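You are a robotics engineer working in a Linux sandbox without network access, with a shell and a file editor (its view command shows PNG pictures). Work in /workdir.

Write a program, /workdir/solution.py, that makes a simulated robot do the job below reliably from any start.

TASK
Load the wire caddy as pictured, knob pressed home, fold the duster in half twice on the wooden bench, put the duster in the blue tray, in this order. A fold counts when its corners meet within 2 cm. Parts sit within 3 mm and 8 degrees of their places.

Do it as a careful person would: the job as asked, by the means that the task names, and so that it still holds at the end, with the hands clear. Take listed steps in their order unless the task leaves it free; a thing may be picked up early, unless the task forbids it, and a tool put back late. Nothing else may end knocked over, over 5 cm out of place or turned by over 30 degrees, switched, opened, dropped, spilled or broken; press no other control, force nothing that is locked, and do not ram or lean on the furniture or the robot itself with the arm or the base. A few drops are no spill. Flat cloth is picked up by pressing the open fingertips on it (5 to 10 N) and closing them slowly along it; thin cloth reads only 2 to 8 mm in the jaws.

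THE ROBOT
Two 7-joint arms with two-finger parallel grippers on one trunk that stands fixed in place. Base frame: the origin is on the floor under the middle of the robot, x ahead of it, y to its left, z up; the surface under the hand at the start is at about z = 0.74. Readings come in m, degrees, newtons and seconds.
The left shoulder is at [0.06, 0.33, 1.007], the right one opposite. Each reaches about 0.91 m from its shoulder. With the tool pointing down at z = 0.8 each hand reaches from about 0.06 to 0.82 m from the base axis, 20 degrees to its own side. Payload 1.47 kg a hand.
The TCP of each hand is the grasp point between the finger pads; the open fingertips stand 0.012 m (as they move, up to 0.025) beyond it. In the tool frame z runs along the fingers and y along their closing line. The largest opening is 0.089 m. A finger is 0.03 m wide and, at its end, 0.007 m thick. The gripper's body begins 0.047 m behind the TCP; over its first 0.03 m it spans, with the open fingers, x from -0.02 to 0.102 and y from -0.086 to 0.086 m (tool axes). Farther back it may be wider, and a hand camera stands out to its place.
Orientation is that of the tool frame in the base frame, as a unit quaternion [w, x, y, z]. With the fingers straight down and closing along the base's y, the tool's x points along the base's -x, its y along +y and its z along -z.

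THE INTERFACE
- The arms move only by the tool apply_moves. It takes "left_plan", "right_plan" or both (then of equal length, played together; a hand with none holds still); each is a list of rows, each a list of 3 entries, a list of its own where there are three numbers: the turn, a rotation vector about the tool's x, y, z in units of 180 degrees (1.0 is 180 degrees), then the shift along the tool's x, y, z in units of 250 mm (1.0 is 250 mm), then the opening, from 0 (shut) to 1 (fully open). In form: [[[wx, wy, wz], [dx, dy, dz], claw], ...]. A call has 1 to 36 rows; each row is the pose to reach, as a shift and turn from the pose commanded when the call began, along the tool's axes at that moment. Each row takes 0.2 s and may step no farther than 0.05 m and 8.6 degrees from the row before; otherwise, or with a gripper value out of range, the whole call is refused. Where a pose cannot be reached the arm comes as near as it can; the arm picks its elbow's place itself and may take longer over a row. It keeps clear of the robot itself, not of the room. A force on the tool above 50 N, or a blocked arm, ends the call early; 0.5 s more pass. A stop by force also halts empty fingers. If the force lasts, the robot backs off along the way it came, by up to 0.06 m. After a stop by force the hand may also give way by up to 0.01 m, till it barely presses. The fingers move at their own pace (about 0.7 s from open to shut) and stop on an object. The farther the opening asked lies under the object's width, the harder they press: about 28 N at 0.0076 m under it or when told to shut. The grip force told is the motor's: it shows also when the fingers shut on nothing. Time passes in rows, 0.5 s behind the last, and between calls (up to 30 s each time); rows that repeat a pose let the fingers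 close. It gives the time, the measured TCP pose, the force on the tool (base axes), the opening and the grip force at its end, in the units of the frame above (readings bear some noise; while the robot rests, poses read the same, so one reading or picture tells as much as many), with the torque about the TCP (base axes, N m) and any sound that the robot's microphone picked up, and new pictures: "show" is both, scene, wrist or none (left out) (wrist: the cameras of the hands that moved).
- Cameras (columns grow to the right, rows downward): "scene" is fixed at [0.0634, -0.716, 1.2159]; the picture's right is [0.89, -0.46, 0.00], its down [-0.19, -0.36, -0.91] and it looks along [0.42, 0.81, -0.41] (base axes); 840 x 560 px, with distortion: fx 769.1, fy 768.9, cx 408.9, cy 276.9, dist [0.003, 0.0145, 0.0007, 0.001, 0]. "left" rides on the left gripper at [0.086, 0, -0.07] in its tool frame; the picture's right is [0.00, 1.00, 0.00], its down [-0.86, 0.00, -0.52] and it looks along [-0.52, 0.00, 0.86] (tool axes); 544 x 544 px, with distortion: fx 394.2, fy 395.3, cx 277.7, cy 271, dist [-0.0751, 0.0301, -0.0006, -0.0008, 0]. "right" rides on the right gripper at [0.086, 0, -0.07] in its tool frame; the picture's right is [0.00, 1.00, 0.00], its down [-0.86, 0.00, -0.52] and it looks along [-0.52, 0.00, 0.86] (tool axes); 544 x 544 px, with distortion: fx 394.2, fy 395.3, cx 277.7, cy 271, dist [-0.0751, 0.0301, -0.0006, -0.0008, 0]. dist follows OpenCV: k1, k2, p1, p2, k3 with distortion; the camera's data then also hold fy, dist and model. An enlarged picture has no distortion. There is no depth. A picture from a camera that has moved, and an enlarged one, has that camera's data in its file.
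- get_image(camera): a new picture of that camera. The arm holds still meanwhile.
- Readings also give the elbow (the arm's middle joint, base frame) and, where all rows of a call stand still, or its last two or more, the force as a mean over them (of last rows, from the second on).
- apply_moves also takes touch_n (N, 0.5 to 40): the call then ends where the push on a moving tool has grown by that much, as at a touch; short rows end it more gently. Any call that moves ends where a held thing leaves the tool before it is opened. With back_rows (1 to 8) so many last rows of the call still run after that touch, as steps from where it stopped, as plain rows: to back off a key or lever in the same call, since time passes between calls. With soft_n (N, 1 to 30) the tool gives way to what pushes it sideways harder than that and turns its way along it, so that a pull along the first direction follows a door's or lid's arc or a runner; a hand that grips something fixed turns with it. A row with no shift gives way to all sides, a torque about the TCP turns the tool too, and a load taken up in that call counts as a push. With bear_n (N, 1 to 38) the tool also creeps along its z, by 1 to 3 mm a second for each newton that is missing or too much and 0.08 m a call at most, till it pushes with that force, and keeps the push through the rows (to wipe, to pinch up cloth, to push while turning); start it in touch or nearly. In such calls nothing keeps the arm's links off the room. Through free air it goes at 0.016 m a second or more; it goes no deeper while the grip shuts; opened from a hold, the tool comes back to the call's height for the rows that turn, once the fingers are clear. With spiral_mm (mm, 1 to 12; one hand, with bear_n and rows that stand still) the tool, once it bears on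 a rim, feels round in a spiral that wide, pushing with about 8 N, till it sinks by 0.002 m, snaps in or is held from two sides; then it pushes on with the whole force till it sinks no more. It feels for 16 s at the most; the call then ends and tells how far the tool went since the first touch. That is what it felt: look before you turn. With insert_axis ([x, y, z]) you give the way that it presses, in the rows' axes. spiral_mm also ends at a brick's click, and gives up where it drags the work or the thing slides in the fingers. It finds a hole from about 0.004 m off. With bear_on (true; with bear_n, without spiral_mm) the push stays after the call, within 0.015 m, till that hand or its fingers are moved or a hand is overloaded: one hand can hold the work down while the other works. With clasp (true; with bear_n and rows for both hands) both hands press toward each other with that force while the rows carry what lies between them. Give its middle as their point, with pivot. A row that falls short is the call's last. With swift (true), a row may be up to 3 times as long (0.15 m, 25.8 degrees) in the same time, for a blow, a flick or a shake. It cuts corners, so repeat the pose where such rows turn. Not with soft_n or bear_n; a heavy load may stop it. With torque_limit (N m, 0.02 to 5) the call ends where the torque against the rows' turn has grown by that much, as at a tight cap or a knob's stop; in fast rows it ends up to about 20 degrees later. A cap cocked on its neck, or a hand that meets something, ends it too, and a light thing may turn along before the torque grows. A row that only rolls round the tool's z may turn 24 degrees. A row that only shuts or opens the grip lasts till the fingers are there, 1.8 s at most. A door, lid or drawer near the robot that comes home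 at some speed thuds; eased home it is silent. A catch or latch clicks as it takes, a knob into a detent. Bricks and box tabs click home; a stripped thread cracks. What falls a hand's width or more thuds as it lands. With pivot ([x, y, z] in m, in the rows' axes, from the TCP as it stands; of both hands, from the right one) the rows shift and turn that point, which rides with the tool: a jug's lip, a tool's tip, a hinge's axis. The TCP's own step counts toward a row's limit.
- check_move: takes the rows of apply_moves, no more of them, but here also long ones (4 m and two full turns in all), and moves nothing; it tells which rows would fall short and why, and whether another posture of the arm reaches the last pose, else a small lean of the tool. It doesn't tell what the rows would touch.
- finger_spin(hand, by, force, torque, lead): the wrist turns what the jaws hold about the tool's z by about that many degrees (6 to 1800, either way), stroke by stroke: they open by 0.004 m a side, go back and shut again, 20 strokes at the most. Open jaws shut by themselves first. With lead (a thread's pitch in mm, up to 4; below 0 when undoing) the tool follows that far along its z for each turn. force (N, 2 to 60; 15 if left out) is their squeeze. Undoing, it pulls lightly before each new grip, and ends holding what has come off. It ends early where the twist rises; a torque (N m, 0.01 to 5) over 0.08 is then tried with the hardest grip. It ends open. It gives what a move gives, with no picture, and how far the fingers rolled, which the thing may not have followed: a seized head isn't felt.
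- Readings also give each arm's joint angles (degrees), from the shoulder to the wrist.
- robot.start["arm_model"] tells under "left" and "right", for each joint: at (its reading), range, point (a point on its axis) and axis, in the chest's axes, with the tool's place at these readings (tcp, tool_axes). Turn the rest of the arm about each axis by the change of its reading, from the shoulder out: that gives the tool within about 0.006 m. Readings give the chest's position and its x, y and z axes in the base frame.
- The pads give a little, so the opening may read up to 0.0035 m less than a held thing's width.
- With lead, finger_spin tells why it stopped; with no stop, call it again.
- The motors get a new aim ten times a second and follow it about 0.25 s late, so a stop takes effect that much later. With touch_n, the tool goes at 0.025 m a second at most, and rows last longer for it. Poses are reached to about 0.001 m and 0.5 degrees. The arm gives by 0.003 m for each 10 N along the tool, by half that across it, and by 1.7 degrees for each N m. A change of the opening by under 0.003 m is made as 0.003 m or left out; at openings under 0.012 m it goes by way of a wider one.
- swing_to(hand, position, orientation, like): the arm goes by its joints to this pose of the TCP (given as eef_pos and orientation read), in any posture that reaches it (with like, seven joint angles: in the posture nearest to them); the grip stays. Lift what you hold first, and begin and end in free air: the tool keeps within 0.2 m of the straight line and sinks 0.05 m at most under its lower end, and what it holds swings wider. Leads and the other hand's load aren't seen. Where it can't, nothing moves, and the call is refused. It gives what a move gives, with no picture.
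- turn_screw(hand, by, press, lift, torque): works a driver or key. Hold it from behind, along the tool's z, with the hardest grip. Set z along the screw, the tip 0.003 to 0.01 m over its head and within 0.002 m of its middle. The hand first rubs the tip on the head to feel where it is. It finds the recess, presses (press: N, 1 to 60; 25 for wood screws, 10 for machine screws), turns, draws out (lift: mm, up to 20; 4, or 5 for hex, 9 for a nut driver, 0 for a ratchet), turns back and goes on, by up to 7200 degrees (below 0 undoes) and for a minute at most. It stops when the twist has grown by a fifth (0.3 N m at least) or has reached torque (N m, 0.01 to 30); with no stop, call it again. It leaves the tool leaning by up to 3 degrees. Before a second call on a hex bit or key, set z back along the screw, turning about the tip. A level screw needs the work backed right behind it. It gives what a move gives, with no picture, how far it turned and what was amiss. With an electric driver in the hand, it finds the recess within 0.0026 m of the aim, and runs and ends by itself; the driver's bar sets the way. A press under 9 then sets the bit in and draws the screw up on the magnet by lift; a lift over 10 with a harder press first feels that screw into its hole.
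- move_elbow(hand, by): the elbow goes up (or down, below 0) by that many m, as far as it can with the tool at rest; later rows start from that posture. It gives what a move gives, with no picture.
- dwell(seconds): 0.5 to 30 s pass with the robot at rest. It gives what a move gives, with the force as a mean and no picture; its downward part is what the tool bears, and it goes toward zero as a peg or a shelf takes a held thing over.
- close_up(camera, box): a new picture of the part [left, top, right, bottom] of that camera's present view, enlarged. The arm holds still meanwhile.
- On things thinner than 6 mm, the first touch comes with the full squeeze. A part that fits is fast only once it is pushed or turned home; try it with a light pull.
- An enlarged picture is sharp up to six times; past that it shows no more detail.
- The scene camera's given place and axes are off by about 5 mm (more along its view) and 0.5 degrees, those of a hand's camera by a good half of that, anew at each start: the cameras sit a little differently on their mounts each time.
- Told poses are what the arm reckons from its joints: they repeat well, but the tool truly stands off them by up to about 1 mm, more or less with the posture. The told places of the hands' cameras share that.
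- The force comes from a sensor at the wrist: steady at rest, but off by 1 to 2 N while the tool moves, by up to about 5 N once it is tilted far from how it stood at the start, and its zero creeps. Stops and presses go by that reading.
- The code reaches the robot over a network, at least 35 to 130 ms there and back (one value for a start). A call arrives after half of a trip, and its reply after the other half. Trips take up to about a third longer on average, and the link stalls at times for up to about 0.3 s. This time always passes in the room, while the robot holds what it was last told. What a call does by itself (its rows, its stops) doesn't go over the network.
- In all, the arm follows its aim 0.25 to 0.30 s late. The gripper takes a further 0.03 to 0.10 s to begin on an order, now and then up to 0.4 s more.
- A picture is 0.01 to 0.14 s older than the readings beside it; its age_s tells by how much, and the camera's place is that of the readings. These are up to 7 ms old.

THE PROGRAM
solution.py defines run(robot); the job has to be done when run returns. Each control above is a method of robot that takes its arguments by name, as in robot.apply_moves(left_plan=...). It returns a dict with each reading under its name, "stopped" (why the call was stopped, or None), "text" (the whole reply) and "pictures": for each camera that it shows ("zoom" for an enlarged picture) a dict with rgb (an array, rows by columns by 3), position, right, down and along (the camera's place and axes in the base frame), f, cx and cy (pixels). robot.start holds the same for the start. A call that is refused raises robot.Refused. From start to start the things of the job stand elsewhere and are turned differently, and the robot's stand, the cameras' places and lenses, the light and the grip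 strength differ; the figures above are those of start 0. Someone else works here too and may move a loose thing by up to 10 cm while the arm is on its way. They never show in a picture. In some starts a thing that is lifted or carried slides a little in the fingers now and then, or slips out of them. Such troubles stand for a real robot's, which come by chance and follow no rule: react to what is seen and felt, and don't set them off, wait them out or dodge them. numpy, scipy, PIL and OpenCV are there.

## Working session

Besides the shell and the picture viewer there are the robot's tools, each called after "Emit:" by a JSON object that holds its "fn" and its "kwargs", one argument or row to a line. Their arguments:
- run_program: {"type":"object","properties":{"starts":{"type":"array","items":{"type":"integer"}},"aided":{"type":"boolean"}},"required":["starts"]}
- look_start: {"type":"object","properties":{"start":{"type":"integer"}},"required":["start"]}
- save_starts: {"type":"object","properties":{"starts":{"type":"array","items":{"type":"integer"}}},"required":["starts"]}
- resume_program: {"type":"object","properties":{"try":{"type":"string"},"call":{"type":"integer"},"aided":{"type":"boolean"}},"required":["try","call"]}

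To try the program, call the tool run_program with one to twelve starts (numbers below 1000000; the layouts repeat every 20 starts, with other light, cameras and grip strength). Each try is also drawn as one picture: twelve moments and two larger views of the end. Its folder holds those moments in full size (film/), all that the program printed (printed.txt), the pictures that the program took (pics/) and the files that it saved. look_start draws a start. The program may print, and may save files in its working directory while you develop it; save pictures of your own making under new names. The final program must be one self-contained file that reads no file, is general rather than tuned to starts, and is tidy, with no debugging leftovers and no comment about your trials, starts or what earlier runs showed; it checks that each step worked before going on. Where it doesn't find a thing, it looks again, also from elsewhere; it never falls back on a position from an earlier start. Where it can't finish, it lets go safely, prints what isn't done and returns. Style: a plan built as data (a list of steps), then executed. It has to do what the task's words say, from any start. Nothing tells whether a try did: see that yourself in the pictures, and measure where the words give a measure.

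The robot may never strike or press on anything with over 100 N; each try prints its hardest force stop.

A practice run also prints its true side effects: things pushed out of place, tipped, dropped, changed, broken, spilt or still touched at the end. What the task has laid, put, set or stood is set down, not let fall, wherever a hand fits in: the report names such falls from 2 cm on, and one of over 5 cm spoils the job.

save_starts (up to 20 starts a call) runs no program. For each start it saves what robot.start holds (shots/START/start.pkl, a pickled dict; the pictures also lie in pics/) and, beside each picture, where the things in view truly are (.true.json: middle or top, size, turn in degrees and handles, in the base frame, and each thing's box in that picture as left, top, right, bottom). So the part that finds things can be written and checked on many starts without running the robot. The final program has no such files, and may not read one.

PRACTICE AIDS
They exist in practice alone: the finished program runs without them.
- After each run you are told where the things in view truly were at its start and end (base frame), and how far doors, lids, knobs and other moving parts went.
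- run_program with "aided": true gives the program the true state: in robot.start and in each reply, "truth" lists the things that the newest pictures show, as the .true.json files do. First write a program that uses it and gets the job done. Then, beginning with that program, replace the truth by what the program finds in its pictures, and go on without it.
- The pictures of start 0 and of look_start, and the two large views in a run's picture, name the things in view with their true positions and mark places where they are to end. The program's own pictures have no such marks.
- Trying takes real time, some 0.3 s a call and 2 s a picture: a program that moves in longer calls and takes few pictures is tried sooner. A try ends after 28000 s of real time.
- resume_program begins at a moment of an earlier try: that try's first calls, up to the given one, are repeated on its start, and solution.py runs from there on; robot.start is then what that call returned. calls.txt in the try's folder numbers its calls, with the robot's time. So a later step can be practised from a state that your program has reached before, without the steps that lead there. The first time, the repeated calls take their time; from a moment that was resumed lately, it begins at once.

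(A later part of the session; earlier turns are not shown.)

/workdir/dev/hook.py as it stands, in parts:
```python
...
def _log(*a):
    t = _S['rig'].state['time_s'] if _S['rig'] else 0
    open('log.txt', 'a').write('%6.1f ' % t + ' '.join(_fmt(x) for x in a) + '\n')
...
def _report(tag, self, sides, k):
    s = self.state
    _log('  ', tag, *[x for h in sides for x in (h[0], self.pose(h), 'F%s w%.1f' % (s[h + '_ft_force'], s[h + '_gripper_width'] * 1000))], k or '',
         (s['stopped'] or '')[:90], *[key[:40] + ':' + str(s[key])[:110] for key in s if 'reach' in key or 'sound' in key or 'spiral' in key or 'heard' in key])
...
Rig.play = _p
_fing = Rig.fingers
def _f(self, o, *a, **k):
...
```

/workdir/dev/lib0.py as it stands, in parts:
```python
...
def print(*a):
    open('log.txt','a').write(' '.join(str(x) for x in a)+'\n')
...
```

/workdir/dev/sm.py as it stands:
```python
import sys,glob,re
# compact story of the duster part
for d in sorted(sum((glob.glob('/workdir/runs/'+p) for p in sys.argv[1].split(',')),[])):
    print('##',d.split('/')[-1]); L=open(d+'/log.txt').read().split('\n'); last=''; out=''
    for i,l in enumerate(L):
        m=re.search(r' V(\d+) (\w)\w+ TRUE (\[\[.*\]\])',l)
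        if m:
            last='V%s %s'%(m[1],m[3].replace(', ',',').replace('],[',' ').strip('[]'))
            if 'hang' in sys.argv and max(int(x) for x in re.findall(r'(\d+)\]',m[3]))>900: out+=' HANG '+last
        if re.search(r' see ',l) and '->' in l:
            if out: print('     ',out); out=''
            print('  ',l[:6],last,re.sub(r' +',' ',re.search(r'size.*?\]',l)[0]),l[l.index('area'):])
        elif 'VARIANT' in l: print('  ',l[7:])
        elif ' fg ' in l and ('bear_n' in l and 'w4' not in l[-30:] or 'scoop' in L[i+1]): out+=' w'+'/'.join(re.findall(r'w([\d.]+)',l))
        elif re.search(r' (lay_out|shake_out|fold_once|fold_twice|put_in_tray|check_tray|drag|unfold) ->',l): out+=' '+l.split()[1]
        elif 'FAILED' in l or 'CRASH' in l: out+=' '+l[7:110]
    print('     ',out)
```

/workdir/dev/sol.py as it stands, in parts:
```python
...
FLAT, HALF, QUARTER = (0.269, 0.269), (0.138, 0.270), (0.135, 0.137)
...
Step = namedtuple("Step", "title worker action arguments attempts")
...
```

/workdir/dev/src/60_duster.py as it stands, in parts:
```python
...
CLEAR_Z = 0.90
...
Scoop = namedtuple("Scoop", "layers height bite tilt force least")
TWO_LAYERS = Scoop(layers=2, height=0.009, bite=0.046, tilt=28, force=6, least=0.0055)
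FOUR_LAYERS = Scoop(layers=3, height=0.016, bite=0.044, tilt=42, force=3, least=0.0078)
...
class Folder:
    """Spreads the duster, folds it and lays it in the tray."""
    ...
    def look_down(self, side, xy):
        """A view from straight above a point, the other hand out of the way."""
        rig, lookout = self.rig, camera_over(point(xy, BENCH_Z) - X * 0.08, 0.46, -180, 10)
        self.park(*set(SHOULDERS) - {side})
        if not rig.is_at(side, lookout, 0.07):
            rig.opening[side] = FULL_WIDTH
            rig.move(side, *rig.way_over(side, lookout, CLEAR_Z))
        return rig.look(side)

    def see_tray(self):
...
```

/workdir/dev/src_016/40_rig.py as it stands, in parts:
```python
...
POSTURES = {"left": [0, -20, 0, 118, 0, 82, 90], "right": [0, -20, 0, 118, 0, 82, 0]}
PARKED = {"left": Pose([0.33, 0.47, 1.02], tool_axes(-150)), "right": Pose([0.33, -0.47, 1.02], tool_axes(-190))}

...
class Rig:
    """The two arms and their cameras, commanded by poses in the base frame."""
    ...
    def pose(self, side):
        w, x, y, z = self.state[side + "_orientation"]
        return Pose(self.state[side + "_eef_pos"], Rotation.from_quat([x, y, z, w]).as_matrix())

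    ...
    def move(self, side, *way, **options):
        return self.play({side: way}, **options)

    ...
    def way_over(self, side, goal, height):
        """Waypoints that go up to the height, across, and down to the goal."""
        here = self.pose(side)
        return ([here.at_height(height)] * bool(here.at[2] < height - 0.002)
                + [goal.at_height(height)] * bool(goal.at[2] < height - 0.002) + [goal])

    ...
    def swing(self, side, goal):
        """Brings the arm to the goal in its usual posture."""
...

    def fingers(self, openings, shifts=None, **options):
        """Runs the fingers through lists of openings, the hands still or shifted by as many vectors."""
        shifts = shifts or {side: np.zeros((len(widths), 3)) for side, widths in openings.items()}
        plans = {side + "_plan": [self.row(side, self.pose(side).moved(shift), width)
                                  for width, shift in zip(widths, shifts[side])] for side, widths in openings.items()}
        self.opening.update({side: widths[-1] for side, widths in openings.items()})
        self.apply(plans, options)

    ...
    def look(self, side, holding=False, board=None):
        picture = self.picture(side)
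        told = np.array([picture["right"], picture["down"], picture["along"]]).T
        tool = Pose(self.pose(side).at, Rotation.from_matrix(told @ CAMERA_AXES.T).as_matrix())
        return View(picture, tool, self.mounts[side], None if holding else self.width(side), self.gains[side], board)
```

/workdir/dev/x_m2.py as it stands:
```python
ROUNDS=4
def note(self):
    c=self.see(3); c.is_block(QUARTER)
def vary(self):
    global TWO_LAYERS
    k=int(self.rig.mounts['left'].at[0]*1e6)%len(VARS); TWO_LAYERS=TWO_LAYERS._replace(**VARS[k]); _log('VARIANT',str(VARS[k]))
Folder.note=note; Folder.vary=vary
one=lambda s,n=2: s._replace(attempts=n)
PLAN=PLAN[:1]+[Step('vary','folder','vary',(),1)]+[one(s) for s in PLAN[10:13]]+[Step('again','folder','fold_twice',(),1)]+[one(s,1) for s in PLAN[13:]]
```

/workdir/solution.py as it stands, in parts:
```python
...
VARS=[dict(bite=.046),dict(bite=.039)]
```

```bash
cd /workdir/dev; python3 - <<'E'
import re
p='src/40_rig.py'; s=open(p).read()
s=s.replace('''    def fingers(self, openings''','''    def unwind(self, side):
        """Restores the arm's usual posture if its shoulder has wound up; the hand is in free air."""
        first, _, third = self.state[side + "_joint angles"][:3]
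        if max(abs(first), abs(third)) > WOUND_UP:
            self.swing(side, self.pose(side))

    def fingers(self, openings''')
s=s.replace('''PARKED = {''','''WOUND_UP = 80
PARKED = {''')
open(p,'w').write(s)
p='src/60_duster.py'; s=open(p).read()
s=s.replace('''            rig.move(side, *rig.way_over(side, lookout, CLEAR_Z))
        return rig.look(side)''','''            rig.move(side, *rig.way_over(side, lookout, CLEAR_Z))
            rig.unwind(side)
        return rig.look(side)''')
s=s.replace("bite=0.046, tilt=28","bite=0.039, tilt=28")
open(p,'w').write(s)
p='hook.py'; s=open(p).read()
s=s.replace("""'F%s w%.1f' % (s[h + '_ft_force'], s[h + '_gripper_width'] * 1000))]""","""'F%s w%.1f' % (s[h + '_ft_force'], s[h + '_gripper_width'] * 1000), 'J%d,%d,%d' % tuple(s[h + '_joint angles'][:3]))]""")
s=s.replace("_fing = Rig.fingers","""_sw = Rig.swing
def _s(self, side, goal): _sw(self, side, goal); _report('SWING', self, [side], '')
Rig.swing = _s
_fing = Rig.fingers""")
open(p,'w').write(s)
open('x_m4.py','w').write('''ROUNDS=4
def vary(self):
    global TWO_LAYERS, FOUR_LAYERS
    k=int(abs(self.rig.mounts['left'].at[0])*1e6)%len(VARS); TWO_LAYERS=TWO_LAYERS._replace(**VARS[k][0]); FOUR_LAYERS=FOUR_LAYERS._replace(**VARS[k][1]); _log('VARIANT',str(VARS[k]))
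Folder.vary=vary
one=lambda s,n=2: s._replace(attempts=n)
PLAN=PLAN[:1]+[Step('vary','folder','vary',(),1)]+[one(s) for s in PLAN[10:13]]+[one(s,1) for s in PLAN[13:]]
''')
E
python3 build.py dev "VARS=[({},dict(bite=.046)),({},dict(bite=.054))]" "$(cat x_m4.py)"; cat pv.py
```

```text
from t10 import *
import re,sys
# montage of the see() views: pv.py runs [first view regex]
ims=[];labs=[]
for d in sorted(sum((glob.glob('/workdir/runs/'+p) for p in sys.argv[1].split(',')),[])):
    run=os.path.basename(d); V=views(run); L=open(d+'/log.txt').read().split('\n'); on=len(sys.argv)<3; prev=None
    for i,l in enumerate(L):
        if not on and re.search(sys.argv[2],l): on=True
        if on and ' see ' in l and '-> Cloth' in l:
            n=int(re.search(r' V(\d+)',L[i-1])[1]); v=V[n]; c=np.array([t for t in v.truth if t['name']=='duster'][0]['own_corners'])
            if prev is not None and abs(c-prev).max()<0.002: continue
            prev=c
            cl=find_cloth(v,c.mean(0),.75)[0]
            h=0.1 if cl.size.max()<0.17 else 0.19
            P=Map(v,cl.frame.at,h,0.75,h/125)
            im=np.uint8(np.clip(sample(v.rgb,P.uv)[...,::-1],0,255)).copy()
            for p in c:
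                q=v.on_plane(v.project(p),0.75); cv2.circle(im,tuple(np.int32((q[:2]-P.origin)/P.cell)[::-1].tolist()),2,(0,0,255),-1)
            ims.append(np.ascontiguousarray(im[::-1,::-1][:250,:250])); labs.append(f'{run[-2:]} V{n}')
mont(ims,7,'/workdir/tmp/a.png',1,labs)
```

Emit:
{"fn": "run_program", "kwargs": {
  "starts": [100,101,102,103,104,105,106,108,109,111,112,118],
  "aided": true
}}

```text
start 100: the program ran to its end; ended at 168 s after 82 calls; force stops 0; side effects: none; picture: runs/021_start100/film.png
truly, at the start (base frame, m): wire reel middle [0.408, 0.529, 0.763], turned -90.0 degrees; wire reel middle [0.424, 0.344, 0.763], turned -171.0 degrees; wire reel middle [0.281, 0.517, 0.76], turned -162.0 degrees; wire reel middle [0.398, 0.469, 0.763], turned -6.0 degrees; wire reel middle [0.321, 0.338, 0.763], turned 103.0 degrees; wire reel middle [0.328, 0.445, 0.763], turned -90.0 degrees; top bar middle [0.469, 0.467, 0.758], turned -90.0 degrees; knob middle [0.355, 0.397, 0.759], turned -98.0 degrees; duster middle [0.46, 0.151, 0.758], its own corners [[0.4, 0.165, 0.743], [0.442, 0.083, 0.743], [0.553, 0.069, 0.743], [0.481, 0.3, 0.746]], 44% lying open; wooden bench top [0.645, 0.165, 0.74], turned -90.0 degrees; blue tray top [0.39, -0.197, 0.744], turned -88.0 degrees; wire caddy board middle [0.44, 0.445, 0.748], turned -90.0 degrees; wire caddy middle [0.545, 0.445, 0.793], turned -90.0 degrees; red plug middle [0.519, 0.626, 0.746], turned -1.0 degrees; red plug middle [0.561, 0.626, 0.746], turned -179.0 degrees; black plug middle [0.594, 0.626, 0.746], turned -1.0 degrees
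truly, at the end (base frame, m): wire reel middle [0.408, 0.529, 0.763], turned -90.0 degrees; wire reel middle [0.424, 0.344, 0.763], turned -171.0 degrees; wire reel middle [0.281, 0.517, 0.76], turned -162.0 degrees; wire reel middle [0.398, 0.469, 0.763], turned -6.0 degrees; wire reel middle [0.321, 0.338, 0.763], turned 103.0 degrees; wire reel middle [0.328, 0.445, 0.763], turned -90.0 degrees; top bar middle [0.469, 0.467, 0.758], turned -90.0 degrees; knob middle [0.355, 0.397, 0.759], turned -98.0 degrees; duster middle [0.386, -0.197, 0.756], its own corners [[0.331, -0.26, 0.764], [0.321, -0.255, 0.747], [0.325, -0.265, 0.751], [0.328, -0.27, 0.756]], 27% lying open; wooden bench top [0.645, 0.165, 0.74], turned -90.0 degrees; blue tray top [0.39, -0.197, 0.744], turned -88.0 degrees; wire caddy board middle [0.44, 0.445, 0.748], turned -90.0 degrees; wire caddy middle [0.545, 0.445, 0.793], turned -90.0 degrees; red plug middle [0.519, 0.626, 0.746], turned -1.0 degrees; blue tray middle [0.39, -0.197, 0.752], turned -88.0 degrees; red plug middle [0.561, 0.626, 0.746], turned -179.0 degrees
The caddy is loaded, and the duster lies folded in the tray.

start 101: the program ran to its end; ended at 157 s after 79 calls; force stops 0; side effects: none; picture: runs/021_start101/film.png
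truly, at the start (base frame, m): wire reel middle [0.408, 0.429, 0.763], turned -90.0 degrees; wire reel middle [0.449, 0.491, 0.759], turned -2.0 degrees; wire reel middle [0.279, 0.463, 0.759], turned -16.0 degrees; wire reel middle [0.408, 0.345, 0.763], turned -90.0 degrees; wire reel middle [0.373, 0.247, 0.763], turned 178.0 degrees; wire reel middle [0.299, 0.364, 0.763], turned 95.0 degrees; top bar middle [0.469, 0.367, 0.758], turned -90.0 degrees; knob middle [0.365, 0.489, 0.75], turned 2.0 degrees; duster middle [0.46, 0.051, 0.758], its own corners [[0.4, 0.065, 0.743], [0.442, -0.017, 0.743], [0.553, -0.031, 0.743], [0.481, 0.2, 0.746]], 44% lying open; wooden bench top [0.645, 0.065, 0.74], turned -90.0 degrees; blue tray top [0.398, -0.299, 0.744], turned -88.0 degrees; wire caddy leaflet middle [0.707, 0.031, 0.873], turned -90.0 degrees; red plug middle [0.519, 0.526, 0.746], turned -1.0 degrees; wire caddy board middle [0.44, 0.345, 0.748], turned -90.0 degrees; red plug middle [0.561, 0.526, 0.746], turned -179.0 degrees; wire caddy middle [0.545, 0.345, 0.793], turned -90.0 degrees
truly, at the end (base frame, m): wire reel middle [0.408, 0.429, 0.763], turned -90.0 degrees; wire reel middle [0.449, 0.491, 0.759], turned -2.0 degrees; wire reel middle [0.279, 0.463, 0.759], turned -16.0 degrees; wire reel middle [0.408, 0.345, 0.763], turned -90.0 degrees; wire reel middle [0.373, 0.247, 0.763], turned 178.0 degrees; wire reel middle [0.299, 0.364, 0.763], turned 95.0 degrees; top bar middle [0.469, 0.367, 0.758], turned -90.0 degrees; knob middle [0.365, 0.489, 0.75], turned 2.0 degrees; duster middle [0.394, -0.293, 0.756], its own corners [[0.334, -0.354, 0.764], [0.336, -0.349, 0.747], [0.336, -0.361, 0.75], [0.333, -0.364, 0.758]], 27% lying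 open; blue tray top [0.398, -0.299, 0.744], turned -88.0 degrees; wire caddy board middle [0.44, 0.345, 0.748], turned -90.0 degrees; blue tray middle [0.398, -0.299, 0.752], turned -88.0 degrees; red plug middle [0.519, 0.526, 0.746], turned -1.0 degrees; wire caddy middle [0.545, 0.345, 0.793], turned -90.0 degrees; red plug middle [0.561, 0.526, 0.746], turned -179.0 degrees; red lead middle [0.54, 0.608, 0.743]
The caddy is loaded, and the duster lies folded in the tray.

start 102: the program ran to its end; ended at 169 s after 80 calls; force stops 0; side effects: none; picture: runs/021_start102/film.png
truly, at the start (base frame, m): wire reel middle [0.493, 0.552, 0.763], turned 86.0 degrees; wire reel middle [0.492, 0.314, 0.763], turned -177.0 degrees; wire reel middle [0.428, 0.529, 0.763], turned -90.0 degrees; wire reel middle [0.508, 0.445, 0.763], turned -90.0 degrees; wire reel middle [0.383, 0.305, 0.76], turned 54.0 degrees; wire reel middle [0.433, 0.409, 0.763], turned 26.0 degrees; top bar middle [0.569, 0.467, 0.758], turned -90.0 degrees; knob middle [0.564, 0.361, 0.759], turned -54.0 degrees; duster middle [0.56, 0.151, 0.758], its own corners [[0.5, 0.165, 0.743], [0.542, 0.083, 0.743], [0.653, 0.069, 0.743], [0.581, 0.3, 0.746]], 44% lying open; wooden bench top [0.745, 0.165, 0.74], turned -90.0 degrees; blue tray top [0.508, -0.216, 0.744], turned -90.0 degrees
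truly, at the end (base frame, m): wire reel middle [0.493, 0.552, 0.763], turned 86.0 degrees; wire reel middle [0.492, 0.314, 0.763], turned -177.0 degrees; wire reel middle [0.428, 0.529, 0.763], turned -90.0 degrees; wire reel middle [0.508, 0.445, 0.763], turned -90.0 degrees; wire reel middle [0.383, 0.305, 0.76], turned 54.0 degrees; wire reel middle [0.433, 0.409, 0.763], turned 26.0 degrees; top bar middle [0.569, 0.467, 0.758], turned -90.0 degrees; knob middle [0.564, 0.361, 0.759], turned -54.0 degrees; duster middle [0.509, -0.211, 0.756], its own corners [[0.446, -0.265, 0.765], [0.444, -0.272, 0.747], [0.444, -0.275, 0.752], [0.444, -0.278, 0.76]], 26% lying open; wooden bench top [0.745, 0.165, 0.74], turned -90.0 degrees; blue tray top [0.508, -0.216, 0.744], turned -90.0 degrees; wire caddy board middle [0.54, 0.445, 0.748], turned -90.0 degrees; wire caddy middle [0.645, 0.445, 0.793], turned -90.0 degrees; blue tray middle [0.508, -0.216, 0.752], turned -90.0 degrees; red plug middle [0.619, 0.626, 0.746], turned -1.0 degrees
The caddy is loaded, and the duster lies folded in the tray.

start 103: the program ran to its end; ended at 161 s after 79 calls; force stops 0; side effects: none; picture: runs/021_start103/film.png
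truly, at the start (base frame, m): wire reel middle [0.463, 0.492, 0.763], turned 175.0 degrees; wire reel middle [0.508, 0.311, 0.763], turned -90.0 degrees; wire reel middle [0.379, 0.516, 0.759], turned 121.0 degrees; wire reel middle [0.508, 0.395, 0.763], turned -90.0 degrees; wire reel middle [0.432, 0.283, 0.763], turned -178.0 degrees; wire reel middle [0.381, 0.372, 0.76], turned 90.0 degrees; top bar middle [0.569, 0.417, 0.758], turned -90.0 degrees; knob middle [0.381, 0.433, 0.75], turned -89.0 degrees; duster middle [0.56, 0.101, 0.758], its own corners [[0.5, 0.115, 0.743], [0.542, 0.033, 0.743], [0.653, 0.019, 0.743], [0.581, 0.25, 0.746]], 44% lying open; wooden bench top [0.745, 0.115, 0.74], turned -90.0 degrees; blue tray top [0.481, -0.267, 0.744], turned -93.0 degrees; wire caddy board middle [0.54, 0.395, 0.748], turned -90.0 degrees; red plug middle [0.619, 0.576, 0.746], turned -1.0 degrees; wire caddy middle [0.645, 0.395, 0.793], turned -90.0 degrees; red plug middle [0.661, 0.576, 0.746], turned -179.0 degrees; red lead middle [0.64, 0.658, 0.743]
truly, at the end (base frame, m): wire reel middle [0.463, 0.492, 0.763], turned 175.0 degrees; wire reel middle [0.508, 0.311, 0.763], turned -90.0 degrees; wire reel middle [0.379, 0.516, 0.759], turned 121.0 degrees; wire reel middle [0.508, 0.395, 0.763], turned -90.0 degrees; wire reel middle [0.432, 0.283, 0.763], turned -178.0 degrees; wire reel middle [0.381, 0.372, 0.76], turned 90.0 degrees; top bar middle [0.569, 0.417, 0.758], turned -90.0 degrees; knob middle [0.381, 0.433, 0.75], turned -89.0 degrees; duster middle [0.476, -0.266, 0.756], its own corners [[0.408, -0.315, 0.765], [0.406, -0.32, 0.747], [0.408, -0.327, 0.752], [0.406, -0.327, 0.759]], 27% lying open; wooden bench top [0.745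, 0.115, 0.74], turned -90.0 degrees; wire caddy board middle [0.54, 0.395, 0.748], turned -90.0 degrees; blue tray middle [0.481, -0.267, 0.752], turned -93.0 degrees; red plug middle [0.619, 0.576, 0.746], turned -1.0 degrees; wire caddy middle [0.645, 0.395, 0.793], turned -90.0 degrees; red plug middle [0.661, 0.576, 0.746], turned -179.0 degrees
The caddy is loaded, and the duster lies folded in the tray.

start 104: the program ran to its end; ended at 166 s after 79 calls; force stops 0; side effects: none; picture: runs/021_start104/film.png
truly, at the start (base frame, m): wire reel middle [0.436, 0.418, 0.763], turned -5.0 degrees; wire reel middle [0.477, 0.221, 0.763], turned -101.0 degrees; wire reel middle [0.347, 0.419, 0.763], turned 162.0 degrees; wire reel middle [0.458, 0.345, 0.763], turned -90.0 degrees; wire reel middle [0.354, 0.275, 0.763], turned 32.0 degrees; wire reel middle [0.378, 0.345, 0.763], turned -90.0 degrees; top bar middle [0.528, 0.438, 0.758], turned 96.0 degrees; knob middle [0.37, 0.19, 0.75], turned -174.0 degrees; duster middle [0.51, 0.051, 0.758], its own corners [[0.45, 0.065, 0.743], [0.492, -0.017, 0.743], [0.603, -0.031, 0.743], [0.531, 0.2, 0.746]], 44% lying open; wooden bench top [0.695, 0.065, 0.74], turned -90.0 degrees; blue tray top [0.435, -0.298, 0.744], turned -89.0 degrees; red plug middle [0.569, 0.526, 0.746], turned -1.0 degrees; wire caddy board middle [0.49, 0.345, 0.748], turned -90.0 degrees; wire caddy leaflet middle [0.771, 0.066, 0.873], turned -89.0 degrees; red plug middle [0.611, 0.526, 0.746], turned -179.0 degrees; red lead middle [0.59, 0.608, 0.743]
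truly, at the end (base frame, m): wire reel middle [0.436, 0.418, 0.763], turned -5.0 degrees; wire reel middle [0.477, 0.221, 0.763], turned -101.0 degrees; wire reel middle [0.347, 0.419, 0.763], turned 162.0 degrees; wire reel middle [0.458, 0.345, 0.763], turned -90.0 degrees; wire reel middle [0.354, 0.275, 0.763], turned 32.0 degrees; wire reel middle [0.378, 0.345, 0.763], turned -90.0 degrees; top bar middle [0.528, 0.438, 0.758], turned 96.0 degrees; knob middle [0.37, 0.19, 0.75], turned -174.0 degrees; duster middle [0.432, -0.295, 0.756], its own corners [[0.37, -0.351, 0.767], [0.368, -0.353, 0.747], [0.37, -0.361, 0.752], [0.369, -0.362, 0.76]], 28% lying open; wooden bench top [0.695, 0.065, 0.74], turned -90.0 degrees; blue tray top [0.435, -0.298, 0.744], turned -89.0 degrees; blue tray middle [0.435, -0.298, 0.752], turned -89.0 degrees; wire caddy board middle [0.49, 0.345, 0.748], turned -90.0 degrees; red plug middle [0.569, 0.526, 0.746], turned -1.0 degrees; wire caddy middle [0.595, 0.345, 0.793], turned -90.0 degrees; red plug middle [0.611, 0.526, 0.746], turned -179.0 degrees
The caddy is loaded, and the duster lies folded in the tray.

start 105: the program ran to its end; ended at 169 s after 81 calls; force stops 0; side effects: none; picture: runs/021_start105/film.png
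truly, at the start (base frame, m): wire reel middle [0.489, 0.395, 0.763], turned -171.0 degrees; wire reel middle [0.508, 0.211, 0.763], turned -90.0 degrees; wire reel middle [0.404, 0.44, 0.76], turned -73.0 degrees; wire reel middle [0.498, 0.294, 0.763], turned 123.0 degrees; wire reel middle [0.415, 0.181, 0.763], turned -24.0 degrees; wire reel middle [0.409, 0.292, 0.763], turned -76.0 degrees; top bar middle [0.569, 0.317, 0.758], turned -90.0 degrees; knob middle [0.534, 0.151, 0.748], turned -110.0 degrees; duster middle [0.56, 0.001, 0.758], its own corners [[0.5, 0.015, 0.743], [0.542, -0.067, 0.743], [0.653, -0.081, 0.743], [0.581, 0.15, 0.746]], 44% lying open; wooden bench top [0.745, 0.015, 0.74], turned -90.0 degrees; blue tray top [0.494, -0.341, 0.744], turned -97.0 degrees; wire caddy board middle [0.54, 0.295, 0.748], turned -90.0 degrees; wire caddy middle [0.645, 0.295, 0.793], turned -90.0 degrees; red plug middle [0.619, 0.476, 0.746], turned -1.0 degrees; wire caddy leaflet middle [0.821, 0.001, 0.873], turned -91.0 degrees; red plug middle [0.661, 0.476, 0.746], turned -179.0 degrees
truly, at the end (base frame, m): wire reel middle [0.508, 0.211, 0.763], turned -90.0 degrees; wire reel middle [0.498, 0.294, 0.763], turned 123.0 degrees; wire reel middle [0.415, 0.181, 0.763], turned -24.0 degrees; wire reel middle [0.409, 0.292, 0.763], turned -76.0 degrees; top bar middle [0.569, 0.317, 0.758], turned -90.0 degrees; knob middle [0.534, 0.151, 0.748], turned -110.0 degrees; duster middle [0.493, -0.338, 0.756], its own corners [[0.42, -0.383, 0.765], [0.418, -0.374, 0.748], [0.419, -0.391, 0.748], [0.42, -0.397, 0.757]], 28% lying open; blue tray top [0.494, -0.341, 0.744], turned -97.0 degrees; blue tray middle [0.494, -0.341, 0.752], turned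 -97.0 degrees; wire caddy board middle [0.54, 0.295, 0.748], turned -90.0 degrees; wire caddy middle [0.645, 0.295, 0.793], turned -90.0 degrees
The caddy is loaded, and the duster lies folded in the tray.

start 106: the program ran to its end; ended at 174 s after 81 calls; force stops 0; side effects: none; picture: runs/021_start106/film.png
truly, at the start (base frame, m): wire reel middle [0.408, 0.529, 0.763], turned -90.0 degrees; wire reel middle [0.432, 0.345, 0.763], turned -145.0 degrees; wire reel middle [0.343, 0.588, 0.76], turned -42.0 degrees; wire reel middle [0.408, 0.445, 0.763], turned -90.0 degrees; wire reel middle [0.299, 0.357, 0.763], turned 57.0 degrees; wire reel middle [0.317, 0.469, 0.763], turned -100.0 degrees; top bar middle [0.469, 0.467, 0.758], turned -90.0 degrees; knob middle [0.522, 0.316, 0.759], turned 46.0 degrees; duster middle [0.46, 0.151, 0.758], its own corners [[0.4, 0.165, 0.743], [0.442, 0.083, 0.743], [0.553, 0.069, 0.743], [0.481, 0.3, 0.746]], 44% lying open; wooden bench top [0.645, 0.165, 0.74], turned -90.0 degrees; blue tray top [0.383, -0.193, 0.744], turned -92.0 degrees; wire caddy board middle [0.44, 0.445, 0.748], turned -90.0 degrees; red plug middle [0.519, 0.626, 0.746], turned -1.0 degrees; wire caddy middle [0.545, 0.445, 0.793], turned -90.0 degrees; red plug middle [0.561, 0.626, 0.746], turned -179.0 degrees; wire caddy leaflet middle [0.716, 0.169, 0.873], turned -93.0 degrees
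truly, at the end (base frame, m): wire reel middle [0.408, 0.529, 0.763], turned -90.0 degrees; wire reel middle [0.432, 0.345, 0.763], turned -145.0 degrees; wire reel middle [0.343, 0.588, 0.76], turned -42.0 degrees; wire reel middle [0.408, 0.445, 0.763], turned -90.0 degrees; wire reel middle [0.299, 0.357, 0.763], turned 57.0 degrees; wire reel middle [0.317, 0.469, 0.763], turned -100.0 degrees; top bar middle [0.469, 0.467, 0.758], turned -90.0 degrees; knob middle [0.522, 0.316, 0.759], turned 46.0 degrees; duster middle [0.379, -0.188, 0.757], its own corners [[0.314, -0.247, 0.763], [0.318, -0.232, 0.747], [0.317, -0.257, 0.747], [0.315, -0.259, 0.752]], 27% lying open; wooden bench top [0.645, 0.165, 0.74], turned -90.0 degrees; blue tray top [0.383, -0.193, 0.744], turned -92.0 degrees; wire caddy board middle [0.44, 0.445, 0.748], turned -90.0 degrees; wire caddy middle [0.545, 0.445, 0.793], turned -90.0 degrees; red plug middle [0.519, 0.626, 0.746], turned -1.0 degrees; red plug middle [0.561, 0.626, 0.746], turned -179.0 degrees; blue tray middle [0.383, -0.193, 0.752], turned -92.0 degrees
The caddy is loaded, and the duster lies folded in the tray.

start 108: the program ran to its end; ended at 195 s after 98 calls; force stops 0; side effects: none; picture: runs/021_start108/film.png
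truly, at the start (base frame, m): wire reel middle [0.434, 0.523, 0.763], turned 167.0 degrees; wire reel middle [0.458, 0.361, 0.763], turned -90.0 degrees; wire reel middle [0.361, 0.521, 0.763], turned -57.0 degrees; wire reel middle [0.417, 0.437, 0.763], turned 59.0 degrees; wire reel middle [0.351, 0.323, 0.763], turned -3.0 degrees; wire reel middle [0.346, 0.447, 0.763], turned 24.0 degrees; top bar middle [0.519, 0.467, 0.758], turned -90.0 degrees; knob middle [0.499, 0.3, 0.75], turned 0.0 degrees; duster middle [0.51, 0.151, 0.758], its own corners [[0.45, 0.165, 0.743], [0.492, 0.083, 0.743], [0.603, 0.069, 0.743], [0.531, 0.3, 0.746]], 44% lying open; wooden bench top [0.695, 0.165, 0.74], turned -90.0 degrees; wire caddy board middle [0.49, 0.445, 0.748], turned -90.0 degrees; wire caddy middle [0.595, 0.445, 0.793], turned -90.0 degrees; wire caddy leaflet middle [0.756, 0.179, 0.873], turned -89.0 degrees; red plug middle [0.569, 0.626, 0.746], turned -1.0 degrees; blue tray middle [0.442, -0.215, 0.752], turned -101.0 degrees; red plug middle [0.611, 0.626, 0.746], turned -179.0 degrees
truly, at the end (base frame, m): wire reel middle [0.434, 0.523, 0.763], turned 167.0 degrees; wire reel middle [0.458, 0.361, 0.763], turned -90.0 degrees; wire reel middle [0.361, 0.521, 0.763], turned -57.0 degrees; wire reel middle [0.417, 0.437, 0.763], turned 59.0 degrees; wire reel middle [0.351, 0.323, 0.763], turned -3.0 degrees; wire reel middle [0.346, 0.447, 0.763], turned 24.0 degrees; top bar middle [0.519, 0.467, 0.758], turned -90.0 degrees; knob middle [0.499, 0.3, 0.75], turned 0.0 degrees; duster middle [0.442, -0.212, 0.756], its own corners [[0.365, -0.25, 0.765], [0.364, -0.255, 0.747], [0.364, -0.262, 0.752], [0.366, -0.265, 0.759]], 27% lying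 open; wooden bench top [0.695, 0.165, 0.74], turned -90.0 degrees; blue tray top [0.442, -0.215, 0.744], turned -101.0 degrees; wire caddy board middle [0.49, 0.445, 0.748], turned -90.0 degrees; wire caddy middle [0.595, 0.445, 0.793], turned -90.0 degrees; blue tray middle [0.442, -0.215, 0.752], turned -101.0 degrees; red plug middle [0.569, 0.626, 0.746], turned -1.0 degrees; red plug middle [0.611, 0.626, 0.746], turned -179.0 degrees
The caddy is loaded, and the duster lies folded in the tray.

start 109: the program ran to its end; ended at 216 s after 94 calls; force stops 0; side effects: none; picture: runs/021_start109/film.png
truly, at the start (base frame, m): wire reel middle [0.437, 0.402, 0.763], turned -177.0 degrees; wire reel middle [0.458, 0.211, 0.763], turned -90.0 degrees; wire reel middle [0.366, 0.177, 0.763], turned 5.0 degrees; wire reel middle [0.458, 0.295, 0.763], turned -90.0 degrees; wire reel middle [0.523, 0.179, 0.763], turned 102.0 degrees; wire reel middle [0.33, 0.297, 0.76], turned 25.0 degrees; top bar middle [0.519, 0.317, 0.758], turned -90.0 degrees; knob middle [0.505, 0.422, 0.759], turned 176.0 degrees; duster middle [0.51, 0.001, 0.758], its own corners [[0.45, 0.015, 0.743], [0.492, -0.067, 0.743], [0.604, -0.081, 0.743], [0.531, 0.15, 0.746]], 44% lying open; wooden bench top [0.695, 0.015, 0.74], turned -90.0 degrees; blue tray top [0.436, -0.347, 0.744], turned -90.0 degrees; wire caddy board middle [0.49, 0.295, 0.748], turned -90.0 degrees; red plug middle [0.569, 0.476, 0.746], turned -1.0 degrees; wire caddy middle [0.595, 0.295, 0.793], turned -90.0 degrees; red plug middle [0.611, 0.476, 0.746], turned -179.0 degrees; wire caddy leaflet middle [0.773, -0.009, 0.873], turned -90.0 degrees
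truly, at the end (base frame, m): wire reel middle [0.437, 0.402, 0.763], turned -177.0 degrees; wire reel middle [0.458, 0.211, 0.763], turned -90.0 degrees; wire reel middle [0.366, 0.177, 0.763], turned 5.0 degrees; wire reel middle [0.458, 0.295, 0.763], turned -90.0 degrees; wire reel middle [0.523, 0.179, 0.763], turned 102.0 degrees; wire reel middle [0.33, 0.297, 0.76], turned 25.0 degrees; top bar middle [0.519, 0.317, 0.758], turned -90.0 degrees; knob middle [0.505, 0.422, 0.759], turned 176.0 degrees; duster middle [0.435, -0.348, 0.756], its own corners [[0.368, -0.398, 0.768], [0.37, -0.407, 0.747], [0.37, -0.412, 0.753], [0.37, -0.411, 0.764]], 26% lying open; wooden bench top [0.695, 0.015, 0.74], turned -90.0 degrees; blue tray top [0.436, -0.347, 0.744], turned -90.0 degrees; blue tray middle [0.436, -0.347, 0.752], turned -90.0 degrees; wire caddy board middle [0.49, 0.295, 0.748], turned -90.0 degrees; red plug middle [0.569, 0.476, 0.746], turned -1.0 degrees; red lead middle [0.59, 0.558, 0.743]; red plug middle [0.611, 0.476, 0.746], turned -179.0 degrees
The caddy is loaded, and the duster lies folded in the tray.

start 111: the program ran to its end; ended at 202 s after 93 calls; force stops 0; side effects: none; picture: runs/021_start111/film.png
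truly, at the start (base frame, m): wire reel middle [0.508, 0.379, 0.763], turned -90.0 degrees; wire reel middle [0.508, 0.211, 0.763], turned -90.0 degrees; wire reel middle [0.428, 0.379, 0.763], turned -90.0 degrees; wire reel middle [0.508, 0.295, 0.763], turned -90.0 degrees; wire reel middle [0.415, 0.199, 0.763], turned -2.0 degrees; wire reel middle [0.382, 0.307, 0.76], turned -170.0 degrees; top bar middle [0.578, 0.361, 0.758], turned 99.0 degrees; knob middle [0.452, 0.265, 0.759], turned -135.0 degrees; duster middle [0.56, 0.001, 0.758], its own corners [[0.5, 0.015, 0.743], [0.542, -0.067, 0.743], [0.654, -0.081, 0.743], [0.581, 0.15, 0.746]], 44% lying open; wooden bench top [0.745, 0.015, 0.74], turned -90.0 degrees; blue tray top [0.484, -0.348, 0.744], turned -94.0 degrees; wire caddy board middle [0.54, 0.295, 0.748], turned -90.0 degrees; wire caddy middle [0.645, 0.295, 0.793], turned -90.0 degrees; red plug middle [0.619, 0.476, 0.746], turned -1.0 degrees; wire caddy leaflet middle [0.81, 0.015, 0.873], turned -90.0 degrees; blue tray middle [0.484, -0.348, 0.752], turned -94.0 degrees
truly, at the end (base frame, m): wire reel middle [0.508, 0.379, 0.763], turned -90.0 degrees; wire reel middle [0.508, 0.211, 0.763], turned -90.0 degrees; wire reel middle [0.508, 0.295, 0.763], turned -90.0 degrees; wire reel middle [0.415, 0.199, 0.763], turned -2.0 degrees; wire reel middle [0.382, 0.307, 0.76], turned -170.0 degrees; top bar middle [0.578, 0.361, 0.758], turned 99.0 degrees; knob middle [0.452, 0.265, 0.759], turned -135.0 degrees; duster middle [0.484, -0.341, 0.756], its own corners [[0.416, -0.39, 0.765], [0.415, -0.398, 0.747], [0.416, -0.403, 0.753], [0.417, -0.405, 0.76]], 26% lying open; blue tray top [0.484, -0.348, 0.744], turned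 -94.0 degrees; blue tray middle [0.484, -0.348, 0.752], turned -94.0 degrees; wire caddy board middle [0.54, 0.295, 0.748], turned -90.0 degrees; red plug middle [0.619, 0.476, 0.746], turned -1.0 degrees; red lead middle [0.64, 0.558, 0.743]; red plug middle [0.661, 0.476, 0.746], turned -179.0 degrees; wire caddy middle [0.645, 0.295, 0.793], turned -90.0 degrees
The caddy is loaded, and the duster lies folded in the tray.

start 112: the program ran to its end; ended at 158 s after 80 calls; force stops 0; side effects: none; picture: runs/021_start112/film.png
truly, at the start (base frame, m): wire reel middle [0.508, 0.479, 0.763], turned -90.0 degrees; wire reel middle [0.505, 0.331, 0.763], turned 25.0 degrees; wire reel middle [0.421, 0.525, 0.763], turned -60.0 degrees; wire reel middle [0.508, 0.395, 0.763], turned -90.0 degrees; wire reel middle [0.428, 0.311, 0.763], turned -90.0 degrees; wire reel middle [0.428, 0.395, 0.763], turned -90.0 degrees; top bar middle [0.569, 0.417, 0.758], turned -90.0 degrees; knob middle [0.365, 0.27, 0.75], turned 87.0 degrees; duster middle [0.56, 0.101, 0.758], its own corners [[0.5, 0.115, 0.743], [0.542, 0.033, 0.743], [0.653, 0.019, 0.743], [0.581, 0.25, 0.746]], 44% lying open; wooden bench top [0.745, 0.115, 0.74], turned -90.0 degrees; blue tray top [0.489, -0.25, 0.744], turned -94.0 degrees; wire caddy board middle [0.54, 0.395, 0.748], turned -90.0 degrees; wire caddy middle [0.645, 0.395, 0.793], turned -90.0 degrees; red plug middle [0.619, 0.576, 0.746], turned -1.0 degrees; red plug middle [0.661, 0.576, 0.746], turned -179.0 degrees; red lead middle [0.64, 0.658, 0.743]
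truly, at the end (base frame, m): wire reel middle [0.508, 0.479, 0.763], turned -90.0 degrees; wire reel middle [0.505, 0.331, 0.763], turned 25.0 degrees; wire reel middle [0.421, 0.525, 0.763], turned -60.0 degrees; wire reel middle [0.508, 0.395, 0.763], turned -90.0 degrees; wire reel middle [0.428, 0.311, 0.763], turned -90.0 degrees; wire reel middle [0.428, 0.395, 0.763], turned -90.0 degrees; top bar middle [0.569, 0.417, 0.758], turned -90.0 degrees; knob middle [0.365, 0.27, 0.75], turned 87.0 degrees; duster middle [0.486, -0.252, 0.756], its own corners [[0.419, -0.304, 0.765], [0.418, -0.304, 0.747], [0.42, -0.313, 0.751], [0.42, -0.316, 0.757]], 27% lying open; wooden bench top [0.745, 0.115, 0.74], turned -90.0 degrees; blue tray top [0.489, -0.25, 0.744], turned -94.0 degrees; wire caddy board middle [0.54, 0.395, 0.748], turned -90.0 degrees; blue tray middle [0.489, -0.25, 0.752], turned -94.0 degrees; red plug middle [0.619, 0.576, 0.746], turned -1.0 degrees; wire caddy middle [0.645, 0.395, 0.793], turned -90.0 degrees; red plug middle [0.661, 0.576, 0.746], turned -179.0 degrees
The caddy is loaded, and the duster lies folded in the tray.

start 118: the program ran to its end; ended at 168 s after 83 calls; force stops 0; side effects: none; picture: runs/021_start118/film.png
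truly, at the start (base frame, m): wire reel middle [0.458, 0.479, 0.763], turned -90.0 degrees; wire reel middle [0.456, 0.291, 0.763], turned -94.0 degrees; wire reel middle [0.378, 0.479, 0.763], turned -90.0 degrees; wire reel middle [0.458, 0.395, 0.763], turned -90.0 degrees; wire reel middle [0.347, 0.319, 0.763], turned 169.0 degrees; wire reel middle [0.341, 0.406, 0.763], turned 24.0 degrees; top bar middle [0.519, 0.417, 0.758], turned -90.0 degrees; knob middle [0.508, 0.306, 0.759], turned -46.0 degrees; duster middle [0.51, 0.101, 0.758], its own corners [[0.45, 0.115, 0.743], [0.492, 0.033, 0.743], [0.603, 0.019, 0.743], [0.531, 0.25, 0.746]], 44% lying open; wooden bench top [0.695, 0.115, 0.74], turned -90.0 degrees; blue tray top [0.437, -0.26, 0.744], turned -81.0 degrees; wire caddy leaflet middle [0.768, 0.119, 0.873], turned -92.0 degrees; wire caddy board middle [0.49, 0.395, 0.748], turned -90.0 degrees; red plug middle [0.569, 0.576, 0.746], turned -1.0 degrees; wire caddy middle [0.595, 0.395, 0.793], turned -90.0 degrees; blue tray middle [0.437, -0.26, 0.752], turned -81.0 degrees
truly, at the end (base frame, m): wire reel middle [0.458, 0.479, 0.763], turned -90.0 degrees; wire reel middle [0.456, 0.291, 0.763], turned -94.0 degrees; wire reel middle [0.378, 0.479, 0.763], turned -90.0 degrees; wire reel middle [0.458, 0.395, 0.763], turned -90.0 degrees; wire reel middle [0.347, 0.319, 0.763], turned 169.0 degrees; wire reel middle [0.341, 0.406, 0.763], turned 24.0 degrees; top bar middle [0.519, 0.417, 0.758], turned -90.0 degrees; knob middle [0.508, 0.306, 0.759], turned -46.0 degrees; duster middle [0.435, -0.261, 0.756], its own corners [[0.38, -0.327, 0.766], [0.378, -0.325, 0.747], [0.381, -0.334, 0.751], [0.383, -0.338, 0.757]],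 26% lying open; wooden bench top [0.695, 0.115, 0.74], turned -90.0 degrees; blue tray top [0.437, -0.26, 0.744], turned -81.0 degrees; wire caddy board middle [0.49, 0.395, 0.748], turned -90.0 degrees; blue tray middle [0.437, -0.26, 0.752], turned -81.0 degrees; wire caddy middle [0.595, 0.395, 0.793], turned -90.0 degrees; red plug middle [0.611, 0.576, 0.746], turned -179.0 degrees; red lead middle [0.59, 0.658, 0.743]
The caddy is loaded, and the duster lies folded in the tray.
```

```bash
cd /workdir/dev; cat > qs.py <<'E'
import sys,glob,re,numpy as np,ast
# per start: offsets of L2,L3,L4 from L1 along the packet's y at each QUARTER check, scoop widths
for d in sorted(sum((glob.glob('/workdir/runs/'+p) for p in sys.argv[1].split(',')),[])):
    L=open(d+'/log.txt').read().split('\n'); out=d[-7:].lstrip('start_')+' '; last=None
    for i,l in enumerate(L):
        m=re.search(r'TRUE (\[\[.*\]\])',l)
        if m: last=np.array(ast.literal_eval(m[1]))
        if 'VARIANT' in l: out+=re.sub(r"[ ']",'',l[14:])+' '
        if 'SWING' in l and float(l[:6])>10: out+='SW '
        if 'FAILED' in l: out+='FAIL(%s) '%l[17:60]
        if ' scoop ' in l and '->' in l: out+='w%s '%re.findall(r' w([\d.]+)',L[i-1])[0]
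        if 'is_block' in l and '0.269 0.269' not in l:
            h=np.radians(float(re.search(r' h(-?[\d.]+)',l)[1])); R=np.array([[np.cos(h),np.sin(h)],[-np.sin(h),np.cos(h)]])
            c=last[:,:2]@R.T; ok='' if 'True' in l else '!'
            sd=re.search(r'sides \[(.*?)\]',l)[1].replace('.','').split()
            if '0.138 0.27]' in l:
                D=np.linalg.norm(last[:,None]-last,axis=-1)+999*np.eye(4); out+='H%s%.0f '%(ok,D.min(1).max())
            else:
                o=np.argsort(last[:,2]); o=[1,2,3,0] if d[-1]=='x' else ORDER if 'ORDER' in dir() and ORDER is not None else o
                ORDER=o; c=c[o]-c[o[0]]
                out+='Q%s%s x%.0f s%s/%s =%.0f | '%(ok,np.int32(np.round(c[1:,1])),np.ptp(c[:,0]),sd[2],sd[3],np.linalg.norm(c[:,None]-c,axis=-1).max())
    ORDER=None
    print(out)
E
python3 qs.py '021*'; grep -ho 'J[-0-9,]*' ../runs/021*/log.txt | tr -d J | awk -F, '{a=$1<0?-$1:$1; b=$3<0?-$3:$3; m=a>b?a:b; h[int(m/10)*10]++} END{for(k in h) print k,h[k]}' | sort -n | tr '\n' ';'; python3 sm.py '021*08,021*09,021*11'
```

```text
100 ({},{bite:0.054}) H15 w8.2 Q[-6 -9 -1] x11 s134/142 =13 | SW w14.0 Q[-10 -16  -6] x10 s130/138 =17 | 
101 ({},{bite:0.046}) H16 w7.6 Q[-3 -6  4] x5 s136/141 =11 | w10.0 Q[-12 -15  -5] x4 s131/140 =15 | 
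102 ({},{bite:0.046}) H10 w10.8 Q[ 0 -4  8] x6 s134/140 =13 | SW w13.1 Q[-3 -6  7] x2 s130/136 =13 | 
103 ({},{bite:0.046}) H14 w7.6 Q[-4 -7  4] x3 s134/141 =11 | w12.0 Q[-7 -7  5] x3 s130/135 =12 | 
104 ({},{bite:0.046}) H12 w7.5 Q[-3 -6  4] x3 s133/139 =10 | w11.9 Q[-8 -9  2] x2 s132/137 =11 | 
105 ({},{bite:0.046}) H9 w10.9 SW Q[-2 -5  7] x3 s133/140 =12 | SW w9.6 Q[-17 -22  -9] x6 s131/142 =23 | 
106 ({},{bite:0.054}) H12 w8.6 Q[-3 -5  7] x3 s134/140 =12 | SW w11.5 SW Q[-25 -27 -15] x4 s134/143 =27 | 
108 ({},{bite:0.046}) H11 w7.4 Q[-5 -7  4] x3 s134/142 =11 | SW w12.5 Q[-7 -9  5] x4 s132/138 =15 | 
109 ({},{bite:0.046}) SW SW H9 w10.4 Q[-2 -2  9] x2 s132/138 =11 | w12.3 Q[-5 -4  9] x3 s130/135 =14 | 
111 SW ({},{bite:0.046}) H9 w9.2 SW Q[-3 -6  8] x1 s134/140 =14 | w12.4 Q[-5 -7  8] x2 s131/137 =15 | 
112 ({},{bite:0.054}) H10 w7.5 Q[-4 -8  3] x2 s134/142 =11 | w12.7 Q[ -9 -12   0] x3 s130/136 =12 | 
118 ({},{bite:0.054}) H11 w7.7 Q[-5 -8  2] x2 s134/141 =10 | SW w12.8 Q[ -9 -14  -2] x3 s130/138 =14 | 
0 10;10 102;20 235;30 258;40 107;50 51;60 44;70 9;80 17;90 15;100 14;110 14;120 3;130 4;140 9;150 7;160 1;170 5;## 021_start108
   VARIANT ({}, {'bite': 0.046})
     24.0 V7 450,165,743 492,83,743 603,69,743 531,300,746 size [191. 243.] area 0.0318 cr 0.094
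       drag w6.6/5.1 lay_out
     63.2 V11 326,213,750 418,9,743 613,-21,743 590,239,747 size [271. 273.] area 0.0684 cr 0.000
       w7.0/6.2 lay_out
    100.4 V14 329,232,750 342,-35,743 606,-23,743 594,236,748 size [273. 274.] area 0.0716 cr 0.000
    100.4 V17 329,232,750 342,-35,743 606,-23,743 594,236,748 size [274. 273.] area 0.0718 cr 0.000
       w6.6/5.9 fold_once
    134.2 V22 331,233,746 345,-35,743 347,-40,753 334,224,751 size [138. 276.] area 0.0365 cr 0.000
       w51.5 w7.4 fold_twice
    157.0 V27 345,-27,762 344,-31,743 345,-36,749 347,-38,757 size [139. 143.] area 0.0189 cr 0.000
       w58.1 w12.5 put_in_tray check_tray
## 021_start109
   VARIANT ({}, {'bite': 0.046})
     29.1 V7 450,15,743 492,-67,743 604,-81,743 531,150,746 size [191. 243.] area 0.0319 cr 0.101
       w8.7/6.1 lay_out
     68.0 V10 337,96,750 353,-143,743 599,-164,747 598,92,748 size [272. 269.] area 0.0696 cr 0.000
       w6.8/6.1 lay_out
    109.7 V13 338,103,751 338,-164,743 601,-162,747 601,96,749 size [273. 273.] area 0.0721 cr 0.000
    109.7 V14 338,103,751 338,-164,743 601,-162,747 601,96,749 size [273. 273.] area 0.0721 cr 0.000
       w7.2/6.1 fold_once
    151.7 V19 340,103,745 341,-163,743 339,-165,750 337,96,750 size [139. 274.] area 0.0368 cr 0.000
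       w50.0 w10.4 fold_twice
    176.1 V22 339,-152,765 341,-161,743 339,-163,748 339,-163,761 size [138. 139.] area 0.0183 cr 0.000
       w58.0 w12.3 put_in_tray check_tray
## 021_start111
   VARIANT ({}, {'bite': 0.046})
     28.9 V7 500,15,743 542,-67,743 654,-81,743 581,150,746 size [191. 244.] area 0.0319 cr 0.092
       w5.6/6.4 lay_out
     66.5 V10 388,99,750 410,-137,743 649,-162,746 651,95,743 size [273. 267.] area 0.0691 cr 0.000
       w8.4/6.4 lay_out
    103.1 V13 389,100,751 391,-167,751 653,-163,746 654,96,743 size [274. 275.] area 0.0725 cr 0.000
    103.1 V14 389,100,751 391,-167,751 653,-163,746 654,96,743 size [274. 274.] area 0.0725 cr 0.000
       w6.8/6.8 fold_once
    137.8 V19 393,102,747 397,-166,745 396,-168,751 391,96,754 size [139. 276.] area 0.0369 cr 0.000
       w50.4 w9.2 fold_twice
    162.7 V22 396,-151,762 396,-159,744 395,-162,749 396,-165,758 size [138. 142.] area 0.0186 cr 0.000
       w58.0 w12.4 put_in_tray check_tray
```

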